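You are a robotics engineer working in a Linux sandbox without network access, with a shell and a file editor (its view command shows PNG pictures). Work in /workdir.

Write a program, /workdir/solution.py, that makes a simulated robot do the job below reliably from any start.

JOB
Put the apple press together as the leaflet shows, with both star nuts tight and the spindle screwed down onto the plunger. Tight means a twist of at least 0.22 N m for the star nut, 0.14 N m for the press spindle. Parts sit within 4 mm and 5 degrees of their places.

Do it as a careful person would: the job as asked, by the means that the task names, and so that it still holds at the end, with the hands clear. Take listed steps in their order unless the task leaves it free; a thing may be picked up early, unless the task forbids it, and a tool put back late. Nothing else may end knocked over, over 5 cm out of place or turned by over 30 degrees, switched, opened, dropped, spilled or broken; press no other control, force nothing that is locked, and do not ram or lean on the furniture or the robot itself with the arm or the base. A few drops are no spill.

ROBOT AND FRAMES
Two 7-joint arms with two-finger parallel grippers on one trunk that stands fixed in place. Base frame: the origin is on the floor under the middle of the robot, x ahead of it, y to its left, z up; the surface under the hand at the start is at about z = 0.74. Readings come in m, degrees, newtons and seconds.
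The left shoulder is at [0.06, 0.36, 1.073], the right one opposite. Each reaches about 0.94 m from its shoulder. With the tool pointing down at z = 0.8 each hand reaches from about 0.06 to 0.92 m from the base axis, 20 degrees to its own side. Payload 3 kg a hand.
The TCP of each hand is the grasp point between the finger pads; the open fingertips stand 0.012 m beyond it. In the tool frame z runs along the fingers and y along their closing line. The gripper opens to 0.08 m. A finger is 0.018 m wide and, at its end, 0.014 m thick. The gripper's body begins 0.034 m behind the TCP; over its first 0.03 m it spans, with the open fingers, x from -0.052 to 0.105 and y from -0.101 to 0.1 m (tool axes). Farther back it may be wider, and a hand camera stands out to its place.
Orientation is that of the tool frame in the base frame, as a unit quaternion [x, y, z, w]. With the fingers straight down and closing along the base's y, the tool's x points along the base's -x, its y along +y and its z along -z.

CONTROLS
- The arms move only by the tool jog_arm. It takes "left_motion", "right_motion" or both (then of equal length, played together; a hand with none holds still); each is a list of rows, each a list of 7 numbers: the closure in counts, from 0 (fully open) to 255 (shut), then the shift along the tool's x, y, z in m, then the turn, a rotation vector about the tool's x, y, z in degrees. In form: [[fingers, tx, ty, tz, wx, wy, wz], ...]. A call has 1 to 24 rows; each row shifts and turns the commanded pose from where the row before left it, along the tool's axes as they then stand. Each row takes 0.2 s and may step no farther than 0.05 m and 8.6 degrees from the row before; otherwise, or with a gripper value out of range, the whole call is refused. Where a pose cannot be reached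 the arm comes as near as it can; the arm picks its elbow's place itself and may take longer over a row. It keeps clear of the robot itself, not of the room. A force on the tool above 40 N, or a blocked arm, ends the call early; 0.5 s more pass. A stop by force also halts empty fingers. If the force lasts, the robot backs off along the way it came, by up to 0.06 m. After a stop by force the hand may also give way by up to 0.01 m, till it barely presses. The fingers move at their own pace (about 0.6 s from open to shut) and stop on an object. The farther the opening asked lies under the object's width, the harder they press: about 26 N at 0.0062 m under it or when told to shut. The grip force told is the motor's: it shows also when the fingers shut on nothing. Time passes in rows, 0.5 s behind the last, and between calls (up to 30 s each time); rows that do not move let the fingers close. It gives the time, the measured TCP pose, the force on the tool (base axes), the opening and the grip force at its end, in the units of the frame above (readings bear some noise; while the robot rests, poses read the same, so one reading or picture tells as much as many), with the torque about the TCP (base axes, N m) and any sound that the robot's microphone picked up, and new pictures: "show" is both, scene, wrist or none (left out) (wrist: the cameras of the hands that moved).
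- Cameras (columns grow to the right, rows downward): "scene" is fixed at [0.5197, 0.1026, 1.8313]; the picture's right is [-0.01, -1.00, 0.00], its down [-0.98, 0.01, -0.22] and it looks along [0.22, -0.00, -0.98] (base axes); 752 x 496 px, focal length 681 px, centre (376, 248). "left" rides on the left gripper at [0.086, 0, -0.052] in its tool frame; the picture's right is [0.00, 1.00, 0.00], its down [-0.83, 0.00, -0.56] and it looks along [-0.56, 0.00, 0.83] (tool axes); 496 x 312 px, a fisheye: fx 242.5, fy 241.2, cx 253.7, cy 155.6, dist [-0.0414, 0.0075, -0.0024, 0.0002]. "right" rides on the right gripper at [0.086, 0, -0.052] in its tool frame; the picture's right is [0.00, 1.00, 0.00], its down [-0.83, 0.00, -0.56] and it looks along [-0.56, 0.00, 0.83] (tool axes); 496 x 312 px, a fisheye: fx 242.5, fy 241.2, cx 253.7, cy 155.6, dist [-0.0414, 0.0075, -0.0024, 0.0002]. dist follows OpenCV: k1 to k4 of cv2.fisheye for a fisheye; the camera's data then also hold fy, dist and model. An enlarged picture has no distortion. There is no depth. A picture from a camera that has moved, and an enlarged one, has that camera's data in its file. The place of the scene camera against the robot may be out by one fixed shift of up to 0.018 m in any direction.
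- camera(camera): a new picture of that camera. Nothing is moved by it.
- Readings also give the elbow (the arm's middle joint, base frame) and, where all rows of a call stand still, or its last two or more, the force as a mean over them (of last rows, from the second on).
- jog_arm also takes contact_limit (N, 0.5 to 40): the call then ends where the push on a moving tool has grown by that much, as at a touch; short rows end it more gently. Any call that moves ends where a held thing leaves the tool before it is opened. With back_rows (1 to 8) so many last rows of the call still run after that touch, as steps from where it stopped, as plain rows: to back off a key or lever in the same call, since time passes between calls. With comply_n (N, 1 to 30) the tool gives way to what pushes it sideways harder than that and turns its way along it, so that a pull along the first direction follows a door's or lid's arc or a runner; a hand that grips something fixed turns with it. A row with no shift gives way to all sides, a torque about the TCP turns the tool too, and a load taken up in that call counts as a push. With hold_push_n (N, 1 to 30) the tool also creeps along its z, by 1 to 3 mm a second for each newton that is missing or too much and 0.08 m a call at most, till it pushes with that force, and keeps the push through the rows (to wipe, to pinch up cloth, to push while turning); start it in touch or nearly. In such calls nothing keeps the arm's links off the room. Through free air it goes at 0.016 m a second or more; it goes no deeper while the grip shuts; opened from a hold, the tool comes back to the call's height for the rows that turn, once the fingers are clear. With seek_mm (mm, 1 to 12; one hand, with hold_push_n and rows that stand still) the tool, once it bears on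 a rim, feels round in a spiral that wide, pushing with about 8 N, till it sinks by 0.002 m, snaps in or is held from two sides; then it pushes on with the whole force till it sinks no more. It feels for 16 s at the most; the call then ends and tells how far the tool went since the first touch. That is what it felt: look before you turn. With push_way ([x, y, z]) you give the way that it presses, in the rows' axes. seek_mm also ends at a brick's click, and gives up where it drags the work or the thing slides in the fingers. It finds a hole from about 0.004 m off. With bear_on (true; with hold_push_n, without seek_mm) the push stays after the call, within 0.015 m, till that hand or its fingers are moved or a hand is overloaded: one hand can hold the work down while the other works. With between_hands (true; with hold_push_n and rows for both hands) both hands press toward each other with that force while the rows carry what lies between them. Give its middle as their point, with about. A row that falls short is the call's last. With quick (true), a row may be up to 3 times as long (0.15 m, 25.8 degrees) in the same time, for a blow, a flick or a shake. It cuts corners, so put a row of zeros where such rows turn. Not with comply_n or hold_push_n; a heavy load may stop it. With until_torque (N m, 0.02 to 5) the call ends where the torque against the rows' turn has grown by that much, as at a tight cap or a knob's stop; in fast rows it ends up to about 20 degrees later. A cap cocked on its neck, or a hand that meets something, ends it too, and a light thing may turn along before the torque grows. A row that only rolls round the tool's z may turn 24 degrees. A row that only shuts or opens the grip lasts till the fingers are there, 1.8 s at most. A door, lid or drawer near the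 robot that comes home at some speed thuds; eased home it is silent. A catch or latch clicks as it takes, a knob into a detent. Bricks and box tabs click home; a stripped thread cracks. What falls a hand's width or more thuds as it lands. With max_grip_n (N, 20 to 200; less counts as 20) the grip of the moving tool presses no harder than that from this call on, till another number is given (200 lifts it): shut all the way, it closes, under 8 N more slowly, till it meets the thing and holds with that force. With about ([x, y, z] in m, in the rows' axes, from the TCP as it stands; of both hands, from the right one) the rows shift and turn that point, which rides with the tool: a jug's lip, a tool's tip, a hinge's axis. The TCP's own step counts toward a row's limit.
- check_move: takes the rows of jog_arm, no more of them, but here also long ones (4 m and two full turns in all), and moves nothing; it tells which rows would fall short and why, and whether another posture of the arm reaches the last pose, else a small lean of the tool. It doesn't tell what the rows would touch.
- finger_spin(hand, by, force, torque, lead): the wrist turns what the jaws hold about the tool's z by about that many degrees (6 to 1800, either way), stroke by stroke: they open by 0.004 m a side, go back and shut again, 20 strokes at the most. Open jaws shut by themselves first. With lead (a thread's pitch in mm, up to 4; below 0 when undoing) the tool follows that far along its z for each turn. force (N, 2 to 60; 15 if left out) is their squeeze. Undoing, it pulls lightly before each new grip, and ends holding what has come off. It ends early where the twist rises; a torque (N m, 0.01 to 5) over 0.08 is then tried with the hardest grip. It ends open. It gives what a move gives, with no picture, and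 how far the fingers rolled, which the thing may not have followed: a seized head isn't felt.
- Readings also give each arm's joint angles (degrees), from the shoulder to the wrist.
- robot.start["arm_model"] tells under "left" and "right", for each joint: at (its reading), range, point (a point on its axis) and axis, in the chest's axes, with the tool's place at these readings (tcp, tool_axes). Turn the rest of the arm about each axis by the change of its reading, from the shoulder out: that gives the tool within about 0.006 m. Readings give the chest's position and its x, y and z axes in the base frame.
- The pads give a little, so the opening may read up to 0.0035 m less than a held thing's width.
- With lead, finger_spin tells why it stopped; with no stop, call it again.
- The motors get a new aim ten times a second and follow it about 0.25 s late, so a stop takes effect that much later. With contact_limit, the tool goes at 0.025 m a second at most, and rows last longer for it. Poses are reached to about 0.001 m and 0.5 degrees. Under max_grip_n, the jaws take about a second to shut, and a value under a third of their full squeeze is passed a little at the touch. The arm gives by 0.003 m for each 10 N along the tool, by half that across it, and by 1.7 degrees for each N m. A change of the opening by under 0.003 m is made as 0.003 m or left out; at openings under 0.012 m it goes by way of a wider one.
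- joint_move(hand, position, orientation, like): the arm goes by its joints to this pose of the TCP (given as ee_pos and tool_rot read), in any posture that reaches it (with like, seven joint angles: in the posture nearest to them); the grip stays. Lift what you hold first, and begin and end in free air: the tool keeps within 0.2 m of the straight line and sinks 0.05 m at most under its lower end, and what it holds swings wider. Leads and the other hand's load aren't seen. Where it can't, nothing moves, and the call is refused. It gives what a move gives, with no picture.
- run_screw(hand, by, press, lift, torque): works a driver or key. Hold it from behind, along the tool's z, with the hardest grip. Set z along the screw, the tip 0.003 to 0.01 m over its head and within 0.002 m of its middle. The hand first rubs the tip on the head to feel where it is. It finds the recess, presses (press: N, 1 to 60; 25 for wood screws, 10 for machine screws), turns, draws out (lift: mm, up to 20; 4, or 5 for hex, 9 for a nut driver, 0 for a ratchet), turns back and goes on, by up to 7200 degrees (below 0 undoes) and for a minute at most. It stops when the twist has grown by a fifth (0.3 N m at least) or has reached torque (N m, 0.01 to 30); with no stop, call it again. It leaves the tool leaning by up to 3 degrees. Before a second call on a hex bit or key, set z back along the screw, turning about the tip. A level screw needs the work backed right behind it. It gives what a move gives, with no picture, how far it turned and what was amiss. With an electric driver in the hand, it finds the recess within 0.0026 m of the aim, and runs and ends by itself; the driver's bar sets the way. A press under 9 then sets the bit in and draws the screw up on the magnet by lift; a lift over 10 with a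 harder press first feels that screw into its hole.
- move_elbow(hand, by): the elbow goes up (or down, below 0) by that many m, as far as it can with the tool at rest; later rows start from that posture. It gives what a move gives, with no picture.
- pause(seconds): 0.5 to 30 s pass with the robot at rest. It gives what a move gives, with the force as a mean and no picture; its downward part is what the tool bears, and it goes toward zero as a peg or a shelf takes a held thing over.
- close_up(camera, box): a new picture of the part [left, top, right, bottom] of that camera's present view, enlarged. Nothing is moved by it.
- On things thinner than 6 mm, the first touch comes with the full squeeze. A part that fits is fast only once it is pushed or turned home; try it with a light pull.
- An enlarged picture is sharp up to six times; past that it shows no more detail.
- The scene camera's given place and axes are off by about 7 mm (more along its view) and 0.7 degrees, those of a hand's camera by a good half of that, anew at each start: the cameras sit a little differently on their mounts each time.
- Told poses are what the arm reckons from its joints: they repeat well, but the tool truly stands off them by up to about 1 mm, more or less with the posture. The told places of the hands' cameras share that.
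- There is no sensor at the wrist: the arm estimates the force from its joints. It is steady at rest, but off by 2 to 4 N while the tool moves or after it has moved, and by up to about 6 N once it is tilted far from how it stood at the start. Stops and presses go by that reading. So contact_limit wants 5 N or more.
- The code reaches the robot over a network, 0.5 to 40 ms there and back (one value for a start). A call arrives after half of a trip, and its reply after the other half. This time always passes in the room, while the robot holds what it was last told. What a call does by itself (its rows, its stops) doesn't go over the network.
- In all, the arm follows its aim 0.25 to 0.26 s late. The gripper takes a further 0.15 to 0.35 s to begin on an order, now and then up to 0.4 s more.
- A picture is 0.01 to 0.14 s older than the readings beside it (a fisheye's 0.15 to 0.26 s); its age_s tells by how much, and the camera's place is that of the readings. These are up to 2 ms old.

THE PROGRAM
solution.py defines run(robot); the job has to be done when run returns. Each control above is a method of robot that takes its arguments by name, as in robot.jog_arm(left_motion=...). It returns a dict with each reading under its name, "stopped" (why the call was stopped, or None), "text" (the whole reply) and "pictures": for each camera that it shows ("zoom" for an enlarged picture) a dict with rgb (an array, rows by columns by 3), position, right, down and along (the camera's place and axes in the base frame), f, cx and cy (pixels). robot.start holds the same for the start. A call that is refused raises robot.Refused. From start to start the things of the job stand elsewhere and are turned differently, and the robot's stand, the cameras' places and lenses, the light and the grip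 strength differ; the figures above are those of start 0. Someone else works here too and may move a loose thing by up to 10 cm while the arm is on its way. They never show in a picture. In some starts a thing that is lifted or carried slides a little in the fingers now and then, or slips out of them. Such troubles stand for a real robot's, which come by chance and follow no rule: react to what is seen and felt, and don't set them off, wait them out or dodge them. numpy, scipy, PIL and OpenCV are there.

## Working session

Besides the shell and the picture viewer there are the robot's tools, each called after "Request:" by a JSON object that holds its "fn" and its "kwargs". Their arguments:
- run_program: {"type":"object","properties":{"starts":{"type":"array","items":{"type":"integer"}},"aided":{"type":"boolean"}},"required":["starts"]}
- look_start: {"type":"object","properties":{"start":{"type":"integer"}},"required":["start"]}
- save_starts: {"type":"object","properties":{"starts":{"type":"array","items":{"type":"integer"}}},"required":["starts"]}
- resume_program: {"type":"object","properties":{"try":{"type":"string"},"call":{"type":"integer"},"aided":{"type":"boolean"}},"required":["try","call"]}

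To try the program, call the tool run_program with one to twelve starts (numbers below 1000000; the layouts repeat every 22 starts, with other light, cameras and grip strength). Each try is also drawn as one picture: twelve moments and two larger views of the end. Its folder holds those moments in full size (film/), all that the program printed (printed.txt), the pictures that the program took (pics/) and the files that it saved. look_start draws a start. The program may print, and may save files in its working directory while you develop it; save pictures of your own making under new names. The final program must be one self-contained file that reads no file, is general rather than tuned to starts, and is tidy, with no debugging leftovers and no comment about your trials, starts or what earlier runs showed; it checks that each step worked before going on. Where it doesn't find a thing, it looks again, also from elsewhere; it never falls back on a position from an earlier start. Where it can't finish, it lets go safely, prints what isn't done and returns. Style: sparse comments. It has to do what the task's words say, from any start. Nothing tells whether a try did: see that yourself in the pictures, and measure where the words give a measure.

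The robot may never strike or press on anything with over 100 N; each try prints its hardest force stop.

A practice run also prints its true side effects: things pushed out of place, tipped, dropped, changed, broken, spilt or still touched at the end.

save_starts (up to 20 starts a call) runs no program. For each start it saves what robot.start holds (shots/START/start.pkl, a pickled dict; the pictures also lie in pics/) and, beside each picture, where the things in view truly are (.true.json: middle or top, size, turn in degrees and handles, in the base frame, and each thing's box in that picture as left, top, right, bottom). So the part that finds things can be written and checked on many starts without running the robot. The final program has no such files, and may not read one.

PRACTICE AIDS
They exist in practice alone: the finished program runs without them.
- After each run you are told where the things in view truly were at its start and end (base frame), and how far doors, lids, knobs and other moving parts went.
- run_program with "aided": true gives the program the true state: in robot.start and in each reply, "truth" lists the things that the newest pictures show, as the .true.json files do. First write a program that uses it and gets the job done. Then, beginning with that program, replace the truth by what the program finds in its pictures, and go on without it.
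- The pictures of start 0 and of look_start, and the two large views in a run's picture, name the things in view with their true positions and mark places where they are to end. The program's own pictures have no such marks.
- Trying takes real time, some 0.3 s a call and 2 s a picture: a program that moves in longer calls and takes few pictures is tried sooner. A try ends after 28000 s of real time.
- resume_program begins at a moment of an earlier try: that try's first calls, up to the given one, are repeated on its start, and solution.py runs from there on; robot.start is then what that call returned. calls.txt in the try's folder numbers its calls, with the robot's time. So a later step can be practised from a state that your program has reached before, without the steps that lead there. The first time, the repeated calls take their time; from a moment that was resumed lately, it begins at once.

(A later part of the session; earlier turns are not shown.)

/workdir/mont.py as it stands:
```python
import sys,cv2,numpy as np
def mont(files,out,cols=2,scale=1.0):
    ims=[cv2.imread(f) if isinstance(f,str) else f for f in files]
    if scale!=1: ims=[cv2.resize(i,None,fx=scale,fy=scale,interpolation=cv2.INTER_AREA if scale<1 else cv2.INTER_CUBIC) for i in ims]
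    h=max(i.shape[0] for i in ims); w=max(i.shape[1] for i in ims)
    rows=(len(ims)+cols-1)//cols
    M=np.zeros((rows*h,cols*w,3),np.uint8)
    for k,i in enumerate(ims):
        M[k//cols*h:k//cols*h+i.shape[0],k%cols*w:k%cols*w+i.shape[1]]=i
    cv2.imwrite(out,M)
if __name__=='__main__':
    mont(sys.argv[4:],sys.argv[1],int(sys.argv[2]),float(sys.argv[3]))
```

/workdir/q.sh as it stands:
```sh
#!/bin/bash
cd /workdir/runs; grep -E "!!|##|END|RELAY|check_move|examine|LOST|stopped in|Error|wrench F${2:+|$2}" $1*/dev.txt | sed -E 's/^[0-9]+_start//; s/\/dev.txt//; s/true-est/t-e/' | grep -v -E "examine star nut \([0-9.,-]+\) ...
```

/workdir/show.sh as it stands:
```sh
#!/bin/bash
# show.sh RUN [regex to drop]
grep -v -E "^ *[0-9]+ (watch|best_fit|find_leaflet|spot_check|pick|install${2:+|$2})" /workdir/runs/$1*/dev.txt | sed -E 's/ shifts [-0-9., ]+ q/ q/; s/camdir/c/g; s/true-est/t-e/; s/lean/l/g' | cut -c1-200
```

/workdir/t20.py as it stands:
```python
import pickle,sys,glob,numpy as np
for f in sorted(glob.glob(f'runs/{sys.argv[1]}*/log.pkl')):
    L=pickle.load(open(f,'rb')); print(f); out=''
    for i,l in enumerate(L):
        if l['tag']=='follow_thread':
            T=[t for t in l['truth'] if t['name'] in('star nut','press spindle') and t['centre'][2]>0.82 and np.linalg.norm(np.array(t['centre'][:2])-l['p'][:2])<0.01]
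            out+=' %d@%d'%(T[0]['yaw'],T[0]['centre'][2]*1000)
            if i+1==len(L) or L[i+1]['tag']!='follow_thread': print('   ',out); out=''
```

Request:
{"fn": "run_program", "kwargs": {"starts": [40,41,42,43,44,45,46,47], "aided": true}}

```text
start 40: the program ran to its end; ended at 1557 s after 780 calls; force stops 0; side effects: none; picture: runs/040_start40/film.png
truly, at the start (base frame, m): juice dish middle [0.652, 0.347, 0.755], turned -88.0 degrees; slatted cage middle [0.816, 0.514, 0.782], turned -97.0 degrees; press plunger middle [0.82, 0.346, 0.798], turned -98.0 degrees; spacer tube middle [0.81, -0.118, 0.851], turned -94.0 degrees; spacer tube middle [0.805, -0.183, 0.851], turned -94.0 degrees; cross beam middle [0.603, -0.087, 0.755], turned -74.0 degrees; star nut middle [0.693, -0.155, 0.751], turned -78.0 degrees; star nut middle [0.707, -0.259, 0.751], turned -91.0 degrees; press spindle middle [0.799, -0.268, 0.792], turned -94.0 degrees; peg block middle [0.804, -0.193, 0.78], turned -94.0 degrees; apple press base middle [0.77, 0.11, 0.832], turned -90.0 degrees
truly, at the end (base frame, m): juice dish middle [0.769, 0.11, 0.772], turned -147.0 degrees; slatted cage middle [0.77, 0.11, 0.803], turned -128.0 degrees; press plunger middle [0.77, 0.109, 0.824], turned -86.0 degrees; spacer tube middle [0.769, 0.212, 0.823], turned -47.0 degrees; spacer tube middle [0.768, 0.007, 0.823], turned -89.0 degrees; cross beam middle [0.768, 0.109, 0.905], turned -90.0 degrees; star nut middle [0.77, 0.212, 0.923], turned -91.0 degrees; star nut middle [0.768, 0.006, 0.923], turned -90.0 degrees; press spindle middle [0.768, 0.109, 0.93], turned -82.0 degrees
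trouble: the plunger is not where it was

start 41: the program ran to its end; ended at 1408 s after 685 calls; force stops 0; side effects: none; picture: runs/040_start41/film.png
truly, at the start (base frame, m): juice dish middle [0.625, 0.365, 0.755], turned -94.0 degrees; slatted cage middle [0.827, 0.472, 0.782], turned -90.0 degrees; press plunger middle [0.838, 0.34, 0.798], turned -92.0 degrees; spacer tube middle [0.896, -0.148, 0.851], turned -125.0 degrees; spacer tube middle [0.858, -0.201, 0.851], turned -125.0 degrees; cross beam middle [0.622, -0.165, 0.755], turned -91.0 degrees; star nut middle [0.711, -0.145, 0.751], turned -69.0 degrees; star nut middle [0.697, -0.228, 0.751], turned -92.0 degrees; press spindle middle [0.809, -0.271, 0.792], turned -125.0 degrees; apple press base middle [0.77, 0.11, 0.832], turned -90.0 degrees
truly, at the end (base frame, m): juice dish middle [0.771, 0.109, 0.772], turned -152.0 degrees; slatted cage middle [0.771, 0.11, 0.803], turned -114.0 degrees; press plunger middle [0.77, 0.111, 0.824], turned -74.0 degrees; spacer tube middle [0.769, 0.007, 0.823], turned -105.0 degrees; spacer tube middle [0.769, 0.213, 0.823], turned -70.0 degrees; cross beam middle [0.77, 0.109, 0.905], turned -90.0 degrees; star nut middle [0.77, 0.213, 0.923], turned -93.0 degrees; star nut middle [0.77, 0.007, 0.923], turned -97.0 degrees; press spindle middle [0.77, 0.109, 0.93], turned -106.0 degrees

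start 42: the program ran to its end; ended at 1356 s after 662 calls; force stops 0; side effects: none; picture: runs/040_start42/film.png
truly, at the start (base frame, m): juice dish middle [0.688, 0.34, 0.755], turned -86.0 degrees; slatted cage middle [0.716, 0.503, 0.782], turned -85.0 degrees; press plunger middle [0.842, 0.346, 0.798], turned -96.0 degrees; spacer tube middle [0.816, -0.113, 0.851], turned -77.0 degrees; spacer tube middle [0.831, -0.177, 0.851], turned -77.0 degrees; cross beam middle [0.617, -0.187, 0.755], turned -111.0 degrees; star nut middle [0.728, -0.112, 0.751], turned -83.0 degrees; star nut middle [0.735, -0.195, 0.751], turned -79.0 degrees; press spindle middle [0.85, -0.259, 0.792], turned -77.0 degrees; peg block middle [0.833, -0.186, 0.78], turned -77.0 degrees
truly, at the end (base frame, m): juice dish middle [0.77, 0.109, 0.772], turned -127.0 degrees; slatted cage middle [0.771, 0.11, 0.803], turned -102.0 degrees; press plunger middle [0.769, 0.111, 0.824], turned -109.0 degrees; spacer tube middle [0.77, 0.213, 0.823], turned -31.0 degrees; spacer tube middle [0.769, 0.007, 0.823], turned -60.0 degrees; cross beam middle [0.769, 0.109, 0.905], turned -90.0 degrees; star nut middle [0.77, 0.213, 0.923], turned -126.0 degrees; star nut middle [0.769, 0.007, 0.923], turned -80.0 degrees; press spindle middle [0.769, 0.109, 0.93], turned -32.0 degrees

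start 43: the program ran to its end; ended at 1348 s after 660 calls; force stops 0; side effects: none; picture: runs/040_start43/film.png
truly, at the start (base frame, m): juice dish middle [0.66, 0.342, 0.755], turned -93.0 degrees; slatted cage middle [0.66, 0.516, 0.782], turned -57.0 degrees; press plunger middle [0.829, 0.311, 0.798], turned -105.0 degrees; spacer tube middle [0.79, -0.095, 0.851], turned -75.0 degrees; spacer tube middle [0.807, -0.158, 0.851], turned -75.0 degrees; cross beam middle [0.621, -0.175, 0.755], turned -98.0 degrees; star nut middle [0.702, -0.106, 0.751], turned -114.0 degrees; star nut middle [0.702, -0.174, 0.751], turned -74.0 degrees; press spindle middle [0.829, -0.24, 0.792], turned -75.0 degrees; peg block middle [0.809, -0.168, 0.78], turned -75.0 degrees; apple press base middle [0.77, 0.11, 0.832], turned -90.0 degrees
truly, at the end (base frame, m): juice dish middle [0.77, 0.11, 0.772], turned -149.0 degrees; slatted cage middle [0.769, 0.11, 0.803], turned -89.0 degrees; press plunger middle [0.77, 0.11, 0.824], turned -76.0 degrees; spacer tube middle [0.769, 0.213, 0.823], turned -14.0 degrees; spacer tube middle [0.768, 0.007, 0.823], turned -76.0 degrees; cross beam middle [0.769, 0.109, 0.905], turned -90.0 degrees; star nut middle [0.769, 0.213, 0.923], turned -143.0 degrees; star nut middle [0.769, 0.007, 0.923], turned -82.0 degrees; press spindle middle [0.769, 0.109, 0.93], turned -36.0 degrees

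start 44: the program ran to its end; ended at 1367 s after 688 calls; force stops 0; side effects: none; picture: runs/040_start44/film.png
truly, at the start (base frame, m): juice dish middle [0.668, 0.342, 0.755], turned -94.0 degrees; slatted cage middle [0.823, 0.479, 0.782], turned -90.0 degrees; press plunger middle [0.824, 0.348, 0.798], turned -106.0 degrees; spacer tube middle [0.9, -0.151, 0.851], turned -114.0 degrees; spacer tube middle [0.873, -0.21, 0.851], turned -114.0 degrees; cross beam middle [0.616, -0.179, 0.755], turned -102.0 degrees; star nut middle [0.737, -0.125, 0.751], turned -65.0 degrees; star nut middle [0.706, -0.224, 0.751], turned -56.0 degrees; press spindle middle [0.839, -0.287, 0.792], turned -114.0 degrees; peg block middle [0.869, -0.219, 0.78], turned -114.0 degrees
truly, at the end (base frame, m): juice dish middle [0.77, 0.11, 0.772], turned -152.0 degrees; slatted cage middle [0.769, 0.111, 0.803], turned -108.0 degrees; press plunger middle [0.769, 0.11, 0.824], turned -106.0 degrees; spacer tube middle [0.769, 0.007, 0.823], turned -105.0 degrees; spacer tube middle [0.77, 0.213, 0.823], turned -90.0 degrees; cross beam middle [0.769, 0.11, 0.905], turned -90.0 degrees; star nut middle [0.769, 0.213, 0.923], turned -47.0 degrees; star nut middle [0.769, 0.007, 0.923], turned -62.0 degrees; press spindle middle [0.769, 0.11, 0.93], turned -94.0 degrees

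start 45: the program ran to its end; ended at 1966 s after 1221 calls; force stops 2, the hardest at 40 N; side effects: none; picture: runs/040_start45/film.png
truly, at the start (base frame, m): juice dish middle [0.618, 0.375, 0.755], turned -88.0 degrees; slatted cage middle [0.732, 0.541, 0.782], turned -98.0 degrees; press plunger middle [0.806, 0.402, 0.798], turned -84.0 degrees; spacer tube middle [0.881, -0.116, 0.851], turned -104.0 degrees; spacer tube middle [0.865, -0.179, 0.851], turned -104.0 degrees; cross beam middle [0.609, -0.123, 0.755], turned -113.0 degrees; star nut middle [0.712, -0.129, 0.751], turned -100.0 degrees; star nut middle [0.745, -0.236, 0.751], turned -57.0 degrees; press spindle middle [0.844, -0.262, 0.792], turned -104.0 degrees; peg block middle [0.862, -0.189, 0.78], turned -104.0 degrees
truly, at the end (base frame, m): juice dish middle [0.766, 0.121, 0.772], turned -144.0 degrees; slatted cage middle [0.767, 0.12, 0.803], turned -120.0 degrees; press plunger middle [0.765, 0.121, 0.824], turned -66.0 degrees; spacer tube middle [0.77, 0.018, 0.823], turned -87.0 degrees; spacer tube middle [0.762, 0.224, 0.823], turned -103.0 degrees; cross beam middle [0.766, 0.12, 0.905], turned -88.0 degrees; star nut middle [0.761, 0.224, 0.923], turned -117.0 degrees; star nut middle [0.732, 0.283, 0.751], turned -15.0 degrees; press spindle middle [0.844, -0.262, 0.792], turned -104.0 degrees
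trouble: the star nut is not seen on its thread
trouble: the star nut does not come free
trouble: the star nut slipped out of the left hand
trouble: the star nut slipped out of the left hand
trouble: the star nut slipped out of the left hand
trouble: the star nut does not come free
trouble: the star nut does not go in
trouble: the star nut does not go in
stopped, as too many attempts failed; not done: star nut tight, star nut tight, spindle screwed down

start 46: the program ran to its end; ended at 1348 s after 669 calls; force stops 0; side effects: none; picture: runs/040_start46/film.png
truly, at the start (base frame, m): juice dish middle [0.678, 0.337, 0.755], turned -89.0 degrees; slatted cage middle [0.779, 0.521, 0.782], turned -69.0 degrees; press plunger middle [0.841, 0.362, 0.798], turned -70.0 degrees; spacer tube middle [0.91, -0.096, 0.851], turned -111.0 degrees; spacer tube middle [0.887, -0.156, 0.851], turned -111.0 degrees; cross beam middle [0.62, -0.11, 0.755], turned -91.0 degrees; star nut middle [0.775, -0.155, 0.751], turned -91.0 degrees; star nut middle [0.689, -0.144, 0.751], turned -56.0 degrees; press spindle middle [0.856, -0.236, 0.792], turned -111.0 degrees; peg block middle [0.883, -0.166, 0.78], turned -111.0 degrees; apple press base middle [0.77, 0.11, 0.832], turned -90.0 degrees
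truly, at the end (base frame, m): juice dish middle [0.769, 0.109, 0.772], turned -134.0 degrees; slatted cage middle [0.769, 0.11, 0.803], turned -93.0 degrees; press plunger middle [0.769, 0.11, 0.824], turned -55.0 degrees; spacer tube middle [0.769, 0.007, 0.823], turned -105.0 degrees; spacer tube middle [0.769, 0.213, 0.823], turned -90.0 degrees; cross beam middle [0.769, 0.11, 0.905], turned -90.0 degrees; star nut middle [0.769, 0.007, 0.923], turned -77.0 degrees; star nut middle [0.768, 0.213, 0.923], turned -65.0 degrees; press spindle middle [0.769, 0.11, 0.93], turned -88.0 degrees

start 47: the program ran to its end; ended at 1372 s after 667 calls; force stops 0; side effects: none; picture: runs/040_start47/film.png
truly, at the start (base frame, m): juice dish middle [0.623, 0.341, 0.755], turned -94.0 degrees; slatted cage middle [0.839, 0.506, 0.782], turned -88.0 degrees; press plunger middle [0.787, 0.341, 0.798], turned -105.0 degrees; spacer tube middle [0.813, -0.123, 0.851], turned -94.0 degrees; spacer tube middle [0.809, -0.188, 0.851], turned -94.0 degrees; cross beam middle [0.627, -0.103, 0.755], turned -91.0 degrees; star nut middle [0.709, -0.089, 0.751], turned -75.0 degrees; star nut middle [0.695, -0.175, 0.751], turned -93.0 degrees; press spindle middle [0.804, -0.273, 0.792], turned -94.0 degrees; peg block middle [0.808, -0.198, 0.78], turned -94.0 degrees; apple press base middle [0.77, 0.11, 0.832], turned -90.0 degrees
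truly, at the end (base frame, m): juice dish middle [0.771, 0.11, 0.772], turned -142.0 degrees; slatted cage middle [0.77, 0.11, 0.803], turned -96.0 degrees; press plunger middle [0.77, 0.11, 0.824], turned -91.0 degrees; spacer tube middle [0.77, 0.212, 0.823], turned -47.0 degrees; spacer tube middle [0.769, 0.007, 0.823], turned -89.0 degrees; cross beam middle [0.769, 0.109, 0.905], turned -90.0 degrees; star nut middle [0.77, 0.213, 0.923], turned -130.0 degrees; star nut middle [0.77, 0.007, 0.923], turned -109.0 degrees; press spindle middle [0.769, 0.109, 0.93], turned -82.0 degrees
```

```bash
cd /workdir; ./q.sh 040
```

```text
40: 182 !! spot_check: the plunger is not where it was q [0.12] call 205 view 42
40: 195 examine plunger (753.3,358.5,740.3) lean0.4 | t-e -1.1,0.1,1.2 tilt 0  [6s c226 v48]
40: 494 wrench False  [16s c536 v113]
40: 517 wrench False  [14s c556 v114]
40: 724 wrench False  [20s c667 v132]
40: 899 END undone [] calls 780 views 151 robot time 1556.9
41: 797 END undone [] calls 685 views 142 robot time 1407.9
42: 779 END undone [] calls 662 views 140 robot time 1355.9
43: 745 END undone [] calls 660 views 140 robot time 1347.6
44: 802 END undone [] calls 688 views 142 robot time 1367.2
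45: 104    check_move: watch left hand would fall short: row 5, 6 (row 5: the arm would meet the other arm; short by 0.016 m and 4.0 degrees; another posture of the arm reaches the last pose
45: 498 wrench False  [15s c506 v105]
45: 505 !! follow_thread: the star nut is not seen on its thread q [0.25, 0.26, 0.28] call 509 view 106
45: 527 examine star nut None  [9s c530 v112]
45: 541 examine star nut (772.6,214.5,912.0) lean0.2 | t-e 0.4,-0.4,0.2 tilt 0  [9s c540 v114]
45: 550    call 554 jog_arm ['stops so far: 1, the hardest at 40 N', 'stopped in row 6 (left hand): the force on the tool passed its limit at 40 N (the readings are from after the stop); the
45: 553 !! pick: the star nut does not come free q [0.54, 0.54] call 557 view 116
45: 575 examine star nut None  [9s c580 v122]
45: 589 examine star nut (770.6,216.6,911.8) lean0.2 | t-e 0.5,-0.6,0.4 tilt 0  [9s c590 v124]
45: 599    call 605 jog_arm ['stops so far: 1, the hardest at 40 N', 'stopped in row 6 (left hand): the held thing left the tool; the commanded pose is now the measured one']
45: 599 !! pick: the star nut slipped out of the left hand q [0.5, 0.53] call 605 view 126
45: 620 examine star nut None  [7s c627 v132]
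45: 636 examine star nut (767.9,218.7,912.0) lean0.1 | t-e 1.1,-0.7,0.2 tilt 0  [11s c637 v134]
45: 646    call 651 jog_arm ['stops so far: 1, the hardest at 40 N', 'stopped in row 6 (left hand): the held thing left the tool; the commanded pose is now the measured one']
45: 646 !! pick: the star nut slipped out of the left hand q [0.54, 0.53] call 652 view 136
45: 668 examine star nut None  [7s c674 v142]
45: 682 examine star nut (766.2,221.0,911.9) lean0.1 | t-e 0.8,-0.9,0.3 tilt 0  [10s c684 v144]
45: 697 !! let_go: the star nut slipped out of the left hand q [] call 703 view 147
45: 725 examine star nut (763.2,223.4,912.4) lean0.3 | t-e 0.8,-0.5,-0.2 tilt 0  [11s c725 v153]
45: 735    call 740 jog_arm ['stops so far: 2, the hardest at 40 N', 'stopped in row 4 (left hand): the force on the tool passed its limit at 40 N (the readings are from after the stop); the
45: 738 !! pick: the star nut does not come free q [0.57, 0.69] call 743 view 155
45: 764 examine star nut None  [10s c764 v161]
45: 857 examine star nut None  [10s c796 v171]
45:1036 !! insert: the star nut does not go in q [0.56, 0.55, 0.56, 0.6, 0.58, 0.58] call 959 view 206
45:1071 examine star nut None  [8s c1000 v213]
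45:1156 examine star nut None  [10s c1033 v223]
45:1372 !! insert: the star nut does not go in q [0.18, 0.51, 0.2, 0.17, 0.17, 0.22] call 1200 view 258
45:1386 END undone ['star nut tight', 'star nut tight', 'spindle screwed down'] calls 1221 views 260 robot time 1966.3
46: 788 END undone [] calls 669 views 141 robot time 1347.8
47: 774 END undone [] calls 667 views 141 robot time 1371.6
```

```bash
cd /workdir && ./show.sh 040_start45 "find|wound|unwind" | sed -n '/inspect cross beam/,/does not come free/p' | cut -c1-210; grep -h "twist [0-9-]" runs/040_start40/dev.txt | cut -c1-100; python3 t20.py 040_start40; python3 rep.py 040_start45 104 105 106
```

```text
 339 inspect cross beam (770.0,110.7,889.4) l0.4 | t-e 0.1,-1.7,0.8 tilt 0 off 0.5,-0.1,-0.4 q0.75 [0s c413 v89]
 346    wound right [15.0, -20.0, -26.0, 133.0, -9.0, 65.0, -5.0]
 346 choose star nut left grasp2 cost 0.29 pick(711.1,-128.4,756.0) l15@-25 c155 place(769.3,213.3,936.8) l15@-15 c165  [3s c429 v93]
 353 measure star nut (711.7,-128.7,768.8) l0.4 | t-e 0.3,-0.3,1.4 tilt 0 slid 1.4 q0.55,0.49,0.38,0.20,0.26,0.10,0.16 [0s c442 v96]
 363 measure star nut (768.0,214.2,952.8) l0.2 | t-e 1.0,-0.2,1.4 tilt 0 slid 0.7 q0.60 [0s c452 v98]
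 370 lower at -0.2,0.0,-0.4 stopped False F [-0.3, 1.0, 6.4] J [0, 33, 12, 98, -10, 36, 3] b35  [4s c462 v98]
 372 inspect star nut (768.9,213.2,920.8) l0.2 | t-e 1.1,-0.1,0.4 tilt 0 off -0.4,-0.1,-0.0 q0.67 [0s c467 v100]
 408    call 479 finger_spin ['fingers rolled: 720.0']
 409 follow_thread star nut (769.3,213.3,916.8) l0.0 | t-e 0.7,-0.3,1.4 tilt 0 tool 769.1,213.1,930.9 shift 0.6,-0.3,0.0 q0.54,0.54,0.54 [1s c481 v103]
 437    call 483 finger_spin ['fingers rolled: 720.0']
 439 follow_thread star nut (769.3,213.3,913.8) l0.0 | t-e 0.7,-0.3,1.4 tilt 0 tool 769.1,212.9,927.6 shift 0.8,-0.2,0.0 q0.55,0.55,0.55 [1s c485 v104]
 479    call 487 finger_spin ['fingers rolled: 680.0', 'stopped: the grip shut on nothing']
 481 follow_thread star nut (769.3,213.3,911.0) l0.0 | t-e 0.7,-0.3,1.2 tilt 0 tool 746.4,237.7,918.0 shift -0.3,-0.1,0.2 q0.55,0.53,0.55 [2s c489 v105]
 487 twist 0.25 [(' nut', '773.0,214.0', -107.0), ('base', '772.0,111.0', -91.0)]  [4s c494 v105]
 491 twist 0.08 [(' nut', '773.0,214.0', -114.0), ('base', '772.0,111.0', -91.0)]  [4s c498 v105]
 494 twist 0.08 [(' nut', '773.0,214.0', -118.0), ('base', '772.0,111.0', -91.0)]  [3s c502 v105]
 498 twist 0.47 [(' nut', '773.0,214.0', -120.0), ('base', '772.0,111.0', -91.0)]  [4s c506 v105]
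 498 wrench False  [15s c506 v105]
 504    call 507 finger_spin ['fingers rolled: 1.0', 'stopped: the twist at the wrist rose to the torque asked for']
 505 !! follow_thread: the star nut is not seen on its thread q [0.25, 0.26, 0.28] call 509 view 106
 527 examine star nut None  [9s c530 v112]
 541 examine star nut (772.6,214.5,912.0) l0.2 | t-e 0.4,-0.4,0.2 tilt 0  [9s c540 v114]
 544 choose star nut left grasp0 cost 0.21 pick(772.6,214.4,926.5) l0@89 c88 place(769.3,213.3,935.3) l0@13 c105  [3s c543 v114]
 550    call 554 jog_arm ['stops so far: 1, the hardest at 40 N', 'stopped in row 6 (left hand): the force on the tool passed its limit at 40 N (the readings are from after the stop); the commanded po
 553 let_go (770.5,217.6,975.7) l0@116 c89  [2s c557 v116]
 553 !! pick: the star nut does not come free q [0.54, 0.54] call 557 view 116
 483 twist 0.19 [(' nut', '770.0,213.0', -85.0), ('base', '770.0,110.0', -90.0)]  [4s c524 v113]
 487 twist 0.18 [(' nut', '770.0,213.0', -88.0), ('base', '770.0,110.0', -90.0)]  [4s c528 v113]
 490 twist 0.14 [(' nut', '770.0,213.0', -89.0), ('base', '770.0,110.0', -90.0)]  [4s c532 v113]
 494 twist 0.37 [(' nut', '770.0,213.0', -89.0), ('base', '770.0,110.0', -90.0)]  [4s c536 v113]
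 506 twist -0.07 [(' nut', '770.0,213.0', -89.0), ('base', '770.0,110.0', -90.0)]  [3s c544 v114]
 509 twist -0.15 [(' nut', '770.0,213.0', -89.0), ('base', '770.0,110.0', -90.0)]  [3s c548 v114]
 512 twist 0.25 [(' nut', '770.0,213.0', -89.0), ('base', '770.0,110.0', -90.0)]  [4s c552 v114]
 517 twist 0.00 [(' nut', '770.0,213.0', -89.0), ('base', '770.0,110.0', -90.0)]  [4s c556 v114]
 534 twist 0.58 [(' nut', '770.0,213.0', -90.0), ('base', '770.0,110.0', -90.0)]  [4s c564 v115]
 537 twist 0.37 [(' nut', '770.0,213.0', -90.0), ('base', '770.0,110.0', -90.0)]  [3s c568 v115]
 708 twist 0.20 [(' nut', '768.0,7.0', -87.0), ('base', '769.0,110.0', -90.0)]  [4s c655 v132]
 714 twist 0.19 [(' nut', '768.0,6.0', -89.0), ('base', '769.0,109.0', -90.0)]  [6s c659 v132]
 719 twist 0.18 [(' nut', '768.0,6.0', -89.0), ('base', '769.0,109.0', -90.0)]  [5s c663 v132]
 724 twist 0.24 [(' nut', '768.0,6.0', -89.0), ('base', '769.0,109.0', -91.0)]  [5s c667 v132]
 740 twist 0.17 [(' nut', '768.0,6.0', -90.0), ('base', '769.0,109.0', -91.0)]  [5s c675 v133]
 744 twist 0.33 [(' nut', '768.0,6.0', -90.0), ('base', '769.0,109.0', -91.0)]  [4s c679 v133]
 748 twist 0.19 [(' nut', '768.0,6.0', -90.0), ('base', '769.0,109.0', -91.0)]  [4s c683 v133]
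 753 twist 0.31 [(' nut', '768.0,6.0', -90.0), ('base', '769.0,109.0', -91.0)]  [4s c687 v133]
 893 twist 0.55 [('ndle', '768.0,109.0', -82.0), ('base', '769.0,109.0', -91.0)]  [4s c771 v150]
 897 twist 0.47 [('ndle', '768.0,109.0', -82.0), ('base', '769.0,109.0', -91.0)]  [4s c775 v150]
runs/040_start40/log.pkl
     -61@929 -61@926 -61@923 -77@923 -89@923 -90@923
     -62@929 -63@926 -64@923 -79@923 -89@923
     -80@937 -80@934 -79@930 -79@930
```

View /workdir/v/a.png

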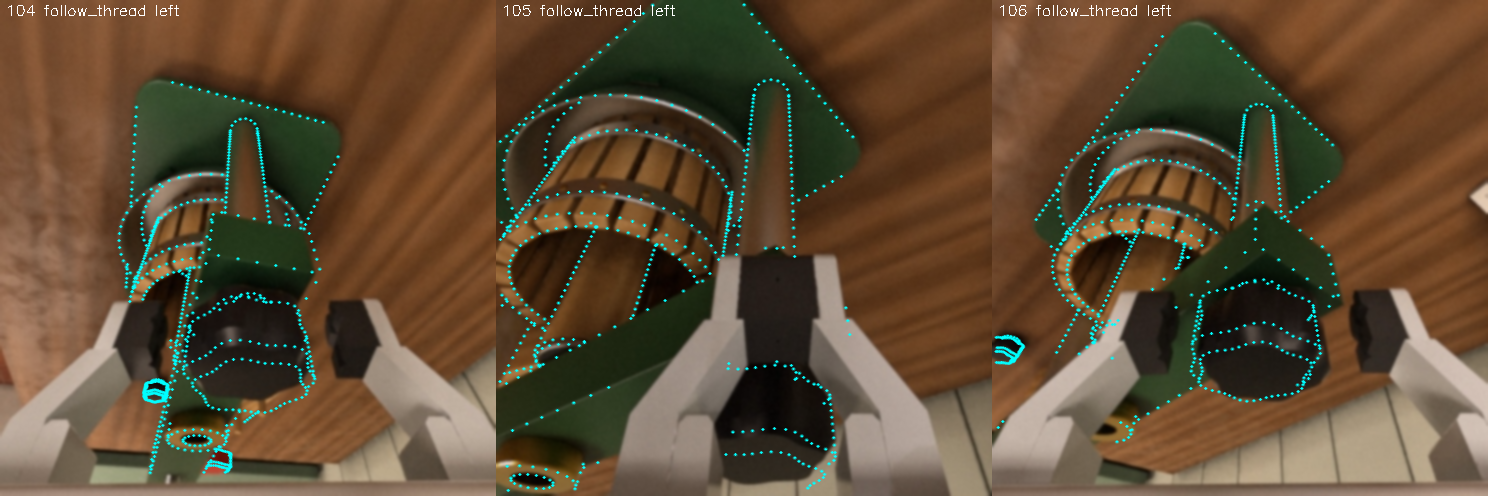

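```bash
cd /workdir && wc -l src/*.py && cat build.sh q.sh show.sh && cat src/a_head.py src/b_shapes.py src/c_parts.py
```

```text
   122 src/a_head.py
   157 src/b_shapes.py
    80 src/c_parts.py
   225 src/d_vision.py
    38 src/e1.py
    58 src/e2.py
    20 src/e3.py
    26 src/e3b.py
    35 src/e4.py
    21 src/e5.py
    14 src/e6.py
    20 src/e7.py
    21 src/e8.py
    59 src/e9.py
   232 src/e_arm.py
   110 src/f_kit.py
   162 src/g_plan.py
   281 src/h_bench.py
   376 src/i_job.py
    27 src/x1.py
    16 src/x2.py
    12 src/x3.py
    18 src/x4.py
   138 src/xlib.py
   103 src/zdev.py
    28 src/zdrop.py
  2399 total
#!/bin/bash
cd /workdir
if [ "$1" = final ]; then cat src/[a-i]_*.py > solution.py; else cat src/[a-i]_*.py src/zdev.py $@ > solution.py; fi
python3 -c "compile(open('solution.py').read(),'solution.py','exec')"
#!/bin/bash
cd /workdir/runs; grep -E "!!|##|END|RELAY|check_move|examine|LOST|stopped in|Error|wrench F${2:+|$2}" $1*/dev.txt | sed -E 's/^[0-9]+_start//; s/\/dev.txt//; s/true-est/t-e/' | grep -v -E "examine star nut \([0-9.,-]+\) lean0.*v(1|2)[0-9]\]" | cut -c1-190
#!/bin/bash
# show.sh RUN [regex to drop]
grep -v -E "^ *[0-9]+ (watch|best_fit|find_leaflet|spot_check|pick|install${2:+|$2})" /workdir/runs/$1*/dev.txt | sed -E 's/ shifts [-0-9., ]+ q/ q/; s/camdir/c/g; s/true-est/t-e/; s/lean/l/g' | cut -c1-200
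"""Assembles the apple press with two arms, guided by the wrist cameras."""
import collections
import functools
import itertools
import operator

import cv2
import numpy as np
from scipy.spatial.transform import Rotation

TABLE = 0.74
UP = np.array([0.0, 0.0, 1.0])
DOWN = np.diag([-1.0, 1.0, -1.0])
first = operator.itemgetter(0)


class Trouble(Exception):
    """A step did not work, but may be tried again."""


class GiveUp(Exception):
    """The job cannot be finished."""


# ---------------------------------------------------------------- geometry

def turn(vector):
    return cv2.Rodrigues(np.array(vector, float))[0]


def rotvec(R):
    return Rotation.from_matrix(R).as_rotvec()


def rx(deg):
    return turn([np.radians(deg), 0, 0])


def ry(deg):
    return turn([0, np.radians(deg), 0])


def rz(deg):
    return turn([0, 0, np.radians(deg)])


def norm(v):
    return np.sqrt(np.einsum('...i,...i', v, v))


def unit(v):
    return v / np.maximum(norm(v), 1e-12)[..., None]


def heading(v):
    return np.degrees(np.arctan2(v[1], v[0]))


def wrap(angle, period=360):
    return (angle + period / 2) % period - period / 2


def span(low, high, step):
    return np.linspace(low, high, int(np.ceil((high - low) / step - 1e-9)) + 1)


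def grid(*axes):
    return np.array(list(itertools.product(*axes)), float)


def square(half, step):
    return grid(span(-half, half, step), span(-half, half, step), [0])


def swing(a, b):
    """The smallest rotation that takes direction a to direction b."""
    axis = np.cross(a, b)
    return turn(unit(axis) * np.arctan2(norm(axis), a @ b))


def orient(yaw=0, tilt=0, roll=0):
    """Fingers leaning by tilt toward heading yaw; at roll 0 the camera is on the near side."""
    return rz(yaw) @ ry(-tilt) @ DOWN @ rz(roll)


class Pose:
    def __init__(self, p=(0, 0, 0), R=np.eye(3)):
        self.p, self.R = np.array(p, float), R

    def __matmul__(self, other):
        return Pose(self.at(other.p), self.R @ other.R)

    def inverse(self):
        return Pose(-self.p @ self.R, self.R.T)

    def at(self, points):
        return np.asarray(points, float) @ self.R.T + self.p

    def local(self, points):
        return (points - self.p) @ self.R

    def moved(self, shift):
        return Pose(self.p + shift, self.R)

    def raised(self, height):
        return self.moved(UP * height)

    def turned(self, R, about):
        return Pose(about + R @ (self.p - about), R @ self.R)

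    @property
    def axis(self):
        return self.R[:, 2]

    @property
    def yaw(self):
        return heading(self.R[:, 0])

    @property
    def lean(self):
        return np.degrees(np.arccos(np.clip(self.R[2, 2], -1, 1)))


# ---------------------------------------------------------------- shapes

def loop(points):
    """A closed outline as rows of point and tangent."""
    return np.hstack([points, unit(np.roll(points, -1, 0) - np.roll(points, 1, 0))])


def line(a, b, n):
    a, b = np.asarray(a, float), np.asarray(b, float)
    return np.hstack([a + np.outer((np.arange(n) + 0.5) / n, b - a), np.tile(unit(b - a), (n, 1))])


def circle(r, z, x=0.0, lobes=0, depth=0.0):
    a = np.linspace(0, 2 * np.pi, 48 if lobes else int(np.clip(r * 1500, 16, 64)), endpoint=False)
    r = r - depth * (1 - np.cos(lobes * a)) / 2
    return loop(np.stack([x + r * np.cos(a), r * np.sin(a), np.full(len(a), z)], 1))


def rectangle(length, width, z, corner=0.0):
    sides = []
    for k, (a, b) in enumerate([(length / 2, width / 2), (width / 2, length / 2)] * 2):
        side = line([corner - a, b, z], [a - corner, b, z], int(np.clip(a * 240, 6, 30)))
        sides.append(np.hstack([side[:, :3] @ rz(90 * k).T, side[:, 3:] @ rz(90 * k).T]))
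    return np.vstack(sides)


def outside(*gaps):
    gaps = np.stack(gaps)
    return np.sqrt((np.maximum(gaps, 0) ** 2).sum(0)) + np.minimum(gaps.max(0), 0)


class Drum:
    """An upright cylinder or cone, hollow if it has a wall."""

    def __init__(self, r, z0, z1, x=0.0, top=None, wall=None, outlined=True):
        self.r, self.z0, self.z1, self.x = r, z0, z1, x
        self.top, self.wall, self.outlined = top or r, wall, outlined
        widest = max(r, self.top)
        self.bounds = np.array([[x - widest, -widest, z0], [x + widest, widest, z1]])

    def distance(self, P):
        z = P[..., 2]
        out = np.hypot(P[..., 0] - self.x, P[..., 1]) - np.interp(z, [self.z0, self.z1], [self.r, self.top])
        if self.wall:
            out = np.maximum(out, -out - self.wall)
        return outside(out, np.maximum(self.z0 - z, z - self.z1))

    def surface(self, spacing):
        rings = [(np.interp(z, [self.z0, self.z1], [self.r, self.top]), z) for z in span(self.z0, self.z1, spacing)]
        if not self.wall:
            rings += [(r, z) for z in (self.z0, self.z1) for r in span(0, self.r, spacing)[:-1]]
        return np.array([[self.x + r * np.cos(a / r), r * np.sin(a / r), z]
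                         for r, z in rings if r for a in span(0, 2 * np.pi * r, min(spacing, r))[1:]])

    def outline(self, eye):
        reach = np.hypot(eye[0] - self.x, eye[1])
        if not self.outlined or reach < 1.5 * self.r:
            return []
        half = np.arccos(self.r / reach) * np.array([-1, 1])
        n = int(np.clip((self.z1 - self.z0) * 400, 3, 30))
        return [line([self.x + self.r * np.cos(a), self.r * np.sin(a), self.z0],
                     [self.x + self.top * np.cos(a), self.top * np.sin(a), self.z1], n)
                for a in np.arctan2(eye[1], eye[0] - self.x) + half]


class Star(Drum):
    """A lobed knob with a bevelled top; for clearance it counts as its core."""

    def __init__(self, r, lobes, depth, z0, z1, top):
        super().__init__(r - 0.9 * depth, z0, top - 0.0006)
        self.rims = [circle(r, z, 0, lobes, depth) for z in (z0, z1)]
        self.edges = self.rims + [circle(r - 0.0028, top, 0, lobes, 0.88 * depth)]

    def outline(self, eye):
        rays = self.rims[0][:, :3] - eye
        bearing = wrap(heading(rays.T) - heading(-eye))
        if np.ptp(bearing) > 90:
            return []
        return [line(self.rims[0][i, :3], self.rims[1][i, :3], 9) for i in (bearing.argmin(), bearing.argmax())]


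class Box:
    def __init__(self, x, y, z):
        self.bounds = np.sort([x, y, z]).T

    def distance(self, P):
        return outside(*np.moveaxis(np.maximum(self.bounds[0] - P, P - self.bounds[1]), -1, 0))

    def surface(self, spacing):
        P = grid(*(span(low, high, spacing) for low, high in self.bounds.T))
        return P[self.distance(P) > -1e-6]

    def outline(self, eye):
        return []


def slab(length, width, z0, z1):
    return Box((-length / 2, length / 2), (-width / 2, width / 2), (z0, z1))


class Shape:
    """Solids to keep clear of, edges to look for, and spots inside that show in a known colour."""

    def __init__(self, solids, edges=(), colour=None, spots=None, spacing=0.012):
        self.solids, self.edges, self.colour = solids, list(edges), colour
        self.spots = None if spots is None else spots[::len(spots) // 16 + 1, :3]
        corners = np.vstack([s.bounds for s in solids])
        self.bounds = np.array([corners.min(0), corners.max(0)])
        self.middle = self.bounds.mean(0)
        self.surface = np.vstack([s.surface(spacing) for s in solids])
        self.radius = norm(self.surface - self.middle).max()

    def distance(self, P):
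        return np.min([s.distance(P) for s in self.solids], 0)

    def contours(self, eye):
        return np.vstack(self.edges + [edge for s in self.solids for edge in s.outline(eye)])


class Thing:
    def __init__(self, shape, pose=None):
        self.shape, self.pose = shape, pose

    @property
    def middle(self):
        return self.pose.at(self.shape.middle)

    @property
    def surface(self):
        return self.pose.at(self.shape.surface)

    def clearance(self, P, limit):
        P = self.pose.local(P)
        low, high = self.shape.bounds
        P = P[((P > low - limit) & (P < high + limit)).all(-1)]
        return min(self.shape.distance(P).min(), limit) if len(P) else limit

    def gap(self, other, limit=0.04):
        if norm(self.middle - other.middle) > self.shape.radius + other.shape.radius + limit:
            return limit
        return min(self.clearance(other.surface, limit), other.clearance(self.surface, limit))

    def hides(self, P, eye):
        P, eye = self.pose.local(P), self.pose.local(eye)
        length = norm(eye - P)
        ray = (eye - P) / length[:, None] + 1e-12
        crossings = (self.shape.bounds[:, None] - P) / ray
        near, far = np.maximum(crossings.min(0).max(1), 0.001), np.minimum(crossings.max(0).min(1), length - 0.02)
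        hidden = near < far
        if hidden.any():
            near, far = near[hidden, None], far[hidden, None]
            steps = np.minimum(near + 0.0006 + np.r_[0, np.arange(0.0015, (far - near).max(), 0.003)], far)
            path = P[hidden, None] + ray[hidden, None] * steps[..., None]
            hidden[hidden] = (self.shape.distance(path) < -0.0004).any(1)
        return hidden


# Tests on log(red / green), log(green / blue) and brightness against the picture's median.
COLOURS = {
    'green': lambda rg, gb, v: (rg < 0.0) & (gb > 0.1),
    'red': lambda rg, gb, v: rg > 0.8,
    'black': lambda rg, gb, v: (v < 0.8) & (abs(rg - 0.1) < 0.2) & (gb < 0.33),
    'steel': lambda rg, gb, v: (v > 0.5) & (abs(rg - 0.1) < 0.15) & (gb < 0.33),
    'wood': lambda rg, gb, v: (gb - rg > 0.13) & (rg > 0.1) & (gb > 0.3),
    'paper': lambda rg, gb, v: (v > 1.2) & (abs(rg - 0.1) < 0.15) & (gb < 0.33),
}
RADII = (2, 3, 5, 8, 12)

ROD_X, ROD_TOP, PLATE = 0.1025, 0.184, 0.017
PEGS, SOCKETS, BLOCK_TOP = (-0.075, -0.01, 0.01, 0.075), (-0.075, 0.075), 0.045
ENDS = (ROD_X, -ROD_X)

BASE = Shape(
    [slab(0.249, 0.159, 0, 0.0156)] + [Drum(0.00425, PLATE, 0.168, x) for x in ENDS]
    + [Drum(0.00495, 0.168, 0.183, x) for x in ENDS]
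    + [Box((0.046 * a, 0.059 * a), (0.046 * b, 0.059 * b), (PLATE, 0.025)) for a in (-1, 1) for b in (-1, 1)],
    [rectangle(0.249, 0.159, 0.0156, 0.02)] + [circle(0.0039, ROD_TOP, x) for x in ENDS]
    + [circle(0.00495, 0.168, x) for x in ENDS],
    'green', rectangle(0.22, 0.13, 0.01))
BLOCK = Shape(
    [slab(0.22, 0.07, 0, BLOCK_TOP)] + [Drum(0.005, BLOCK_TOP, 0.08, x, outlined=False) for x in PEGS],
    [rectangle(0.22, 0.07, BLOCK_TOP), rectangle(0.22, 0.07, 0)],
    'wood', rectangle(0.19, 0.04, 0.035))
LEAFLET = Shape([slab(0.42, 0.297, -0.008, 0)], [rectangle(0.42, 0.297, 0)], 'paper', rectangle(0.38, 0.26, 0), 0.03)
DISH = Shape(
    [Drum(0.0695, 0, 0.03, top=0.08, wall=0.0025, outlined=False), Drum(0.069, 0, 0.0035, outlined=False),
     Drum(0.0445, 0.004, 0.0087, top=0.0415, outlined=False)],
    [circle(0.0799, 0.0301), circle(0.0683, 0.0041), circle(0.0418, 0.0091), circle(0.0449, 0.0041)],
    'steel', circle(0.055, 0.002))
CAGE = Shape(
    [Drum(0.0546, 0, 0.084, wall=0.008)],
    [circle(0.0546, 0.0841), circle(0.0465, 0.0841), circle(0.0465, 0), circle(0.0557, 0.0718), circle(0.0557, 0.0222)],
    'wood', circle(0.05, 0.08))
PLUNGER = Shape(
    [Drum(0.044, 0, 0.013), Drum(0.0171, 0.014, 0.113)],
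    [circle(0.044, 0.013), circle(0.044, 0.0005), circle(0.016, 0.1145), circle(0.0171, 0.014), circle(0.0171, 0.113)],
    'wood', circle(0.034, 0.008))
TUBE = Shape(
    [Drum(0.0103, 0, 0.133, wall=0.0045)],
    [circle(r, z) for r in (0.0103, 0.0058) for z in (0, 0.133)])
BEAM = Shape(
    [slab(0.244, 0.036, 0, 0.022), Drum(0.0148, 0.022, 0.0297)],
    [rectangle(0.244, 0.036, 0.0217), rectangle(0.244, 0.036, 0), circle(0.0148, 0.03), circle(0.0071, 0.03)]
    + [circle(0.0056, z, x) for x in ENDS for z in (0, 0.022)]
    + [line([x, y, 0], [x, y, 0.022], 5) for x in (-0.122, 0.122) for y in (-0.018, 0.018)],
    'green', np.vstack([line([0.025 * s, 0, 0.011], [0.09 * s, 0, 0.011], 7) for s in (-1, 1)]))
NUT_KNOB, SPINDLE_KNOB = Star(0.0185, 6, 0.0025, 0.0061, 0.019, 0.0222), Star(0.0277, 5, 0.0037, 0.0779, 0.0928, 0.096)
NUT = Shape(
    [NUT_KNOB, Drum(0.01, 0, 0.006, wall=0.005)],
    NUT_KNOB.edges + [circle(0.01, 0), circle(0.005, 0)],
    'black', circle(0.009, 0.014))
SPINDLE = Shape(
    [SPINDLE_KNOB, Drum(0.0063, 0.012, 0.075), Drum(0.005, 0, 0.012)],
    SPINDLE_KNOB.edges + [circle(0.005, 0)],
    'red', circle(0.015, 0.087))

PALM = Shape([Box((-0.024, 0.024), (-0.101, 0.101), (-0.07, -0.034)), Box((-0.032, 0.032), (-0.104, 0.104), (-0.115, -0.07))])
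BRACKET = Shape([Box((0, x), (-0.022, 0.022), (-0.085, z)) for x, z in ((0.078, -0.035), (0.092, -0.044), (0.106, -0.056))]
                + [Box((-0.052, 0), (-0.035, 0.035), (-0.095, -0.04))])
WRIST = Shape([Drum(0.052, -0.29, -0.115)], spacing=0.02)
FOREARM = Shape([Drum(0.065, -0.06, 0.39)], spacing=0.025)


@functools.cache
def finger_shape(width):
    solids, edges = [], []
    for s in (-1, 1):
        def y(out):
            return s * (width / 2 + out)
        solids += [Box((-0.0087, 0.0087), (y(0), y(0.014)), (-0.005, 0.0115)),
                   Box((-0.01, 0.01), (y(0.0105), y(0.028)), (-0.034, -0.0075))]
        edges += [line([0.00875, y(0.002), 0.0097], [0.00875, y(0.009), 0.0097], 8),
                  line([0.00875, y(0.0088), -0.004], [0.00875, y(0.0087), 0.008], 12),
                  line([-0.00875, y(0.0015), -0.005], [-0.00875, y(0.0085), -0.005], 8)]
    return Shape(solids, edges, spacing=0.007)
```

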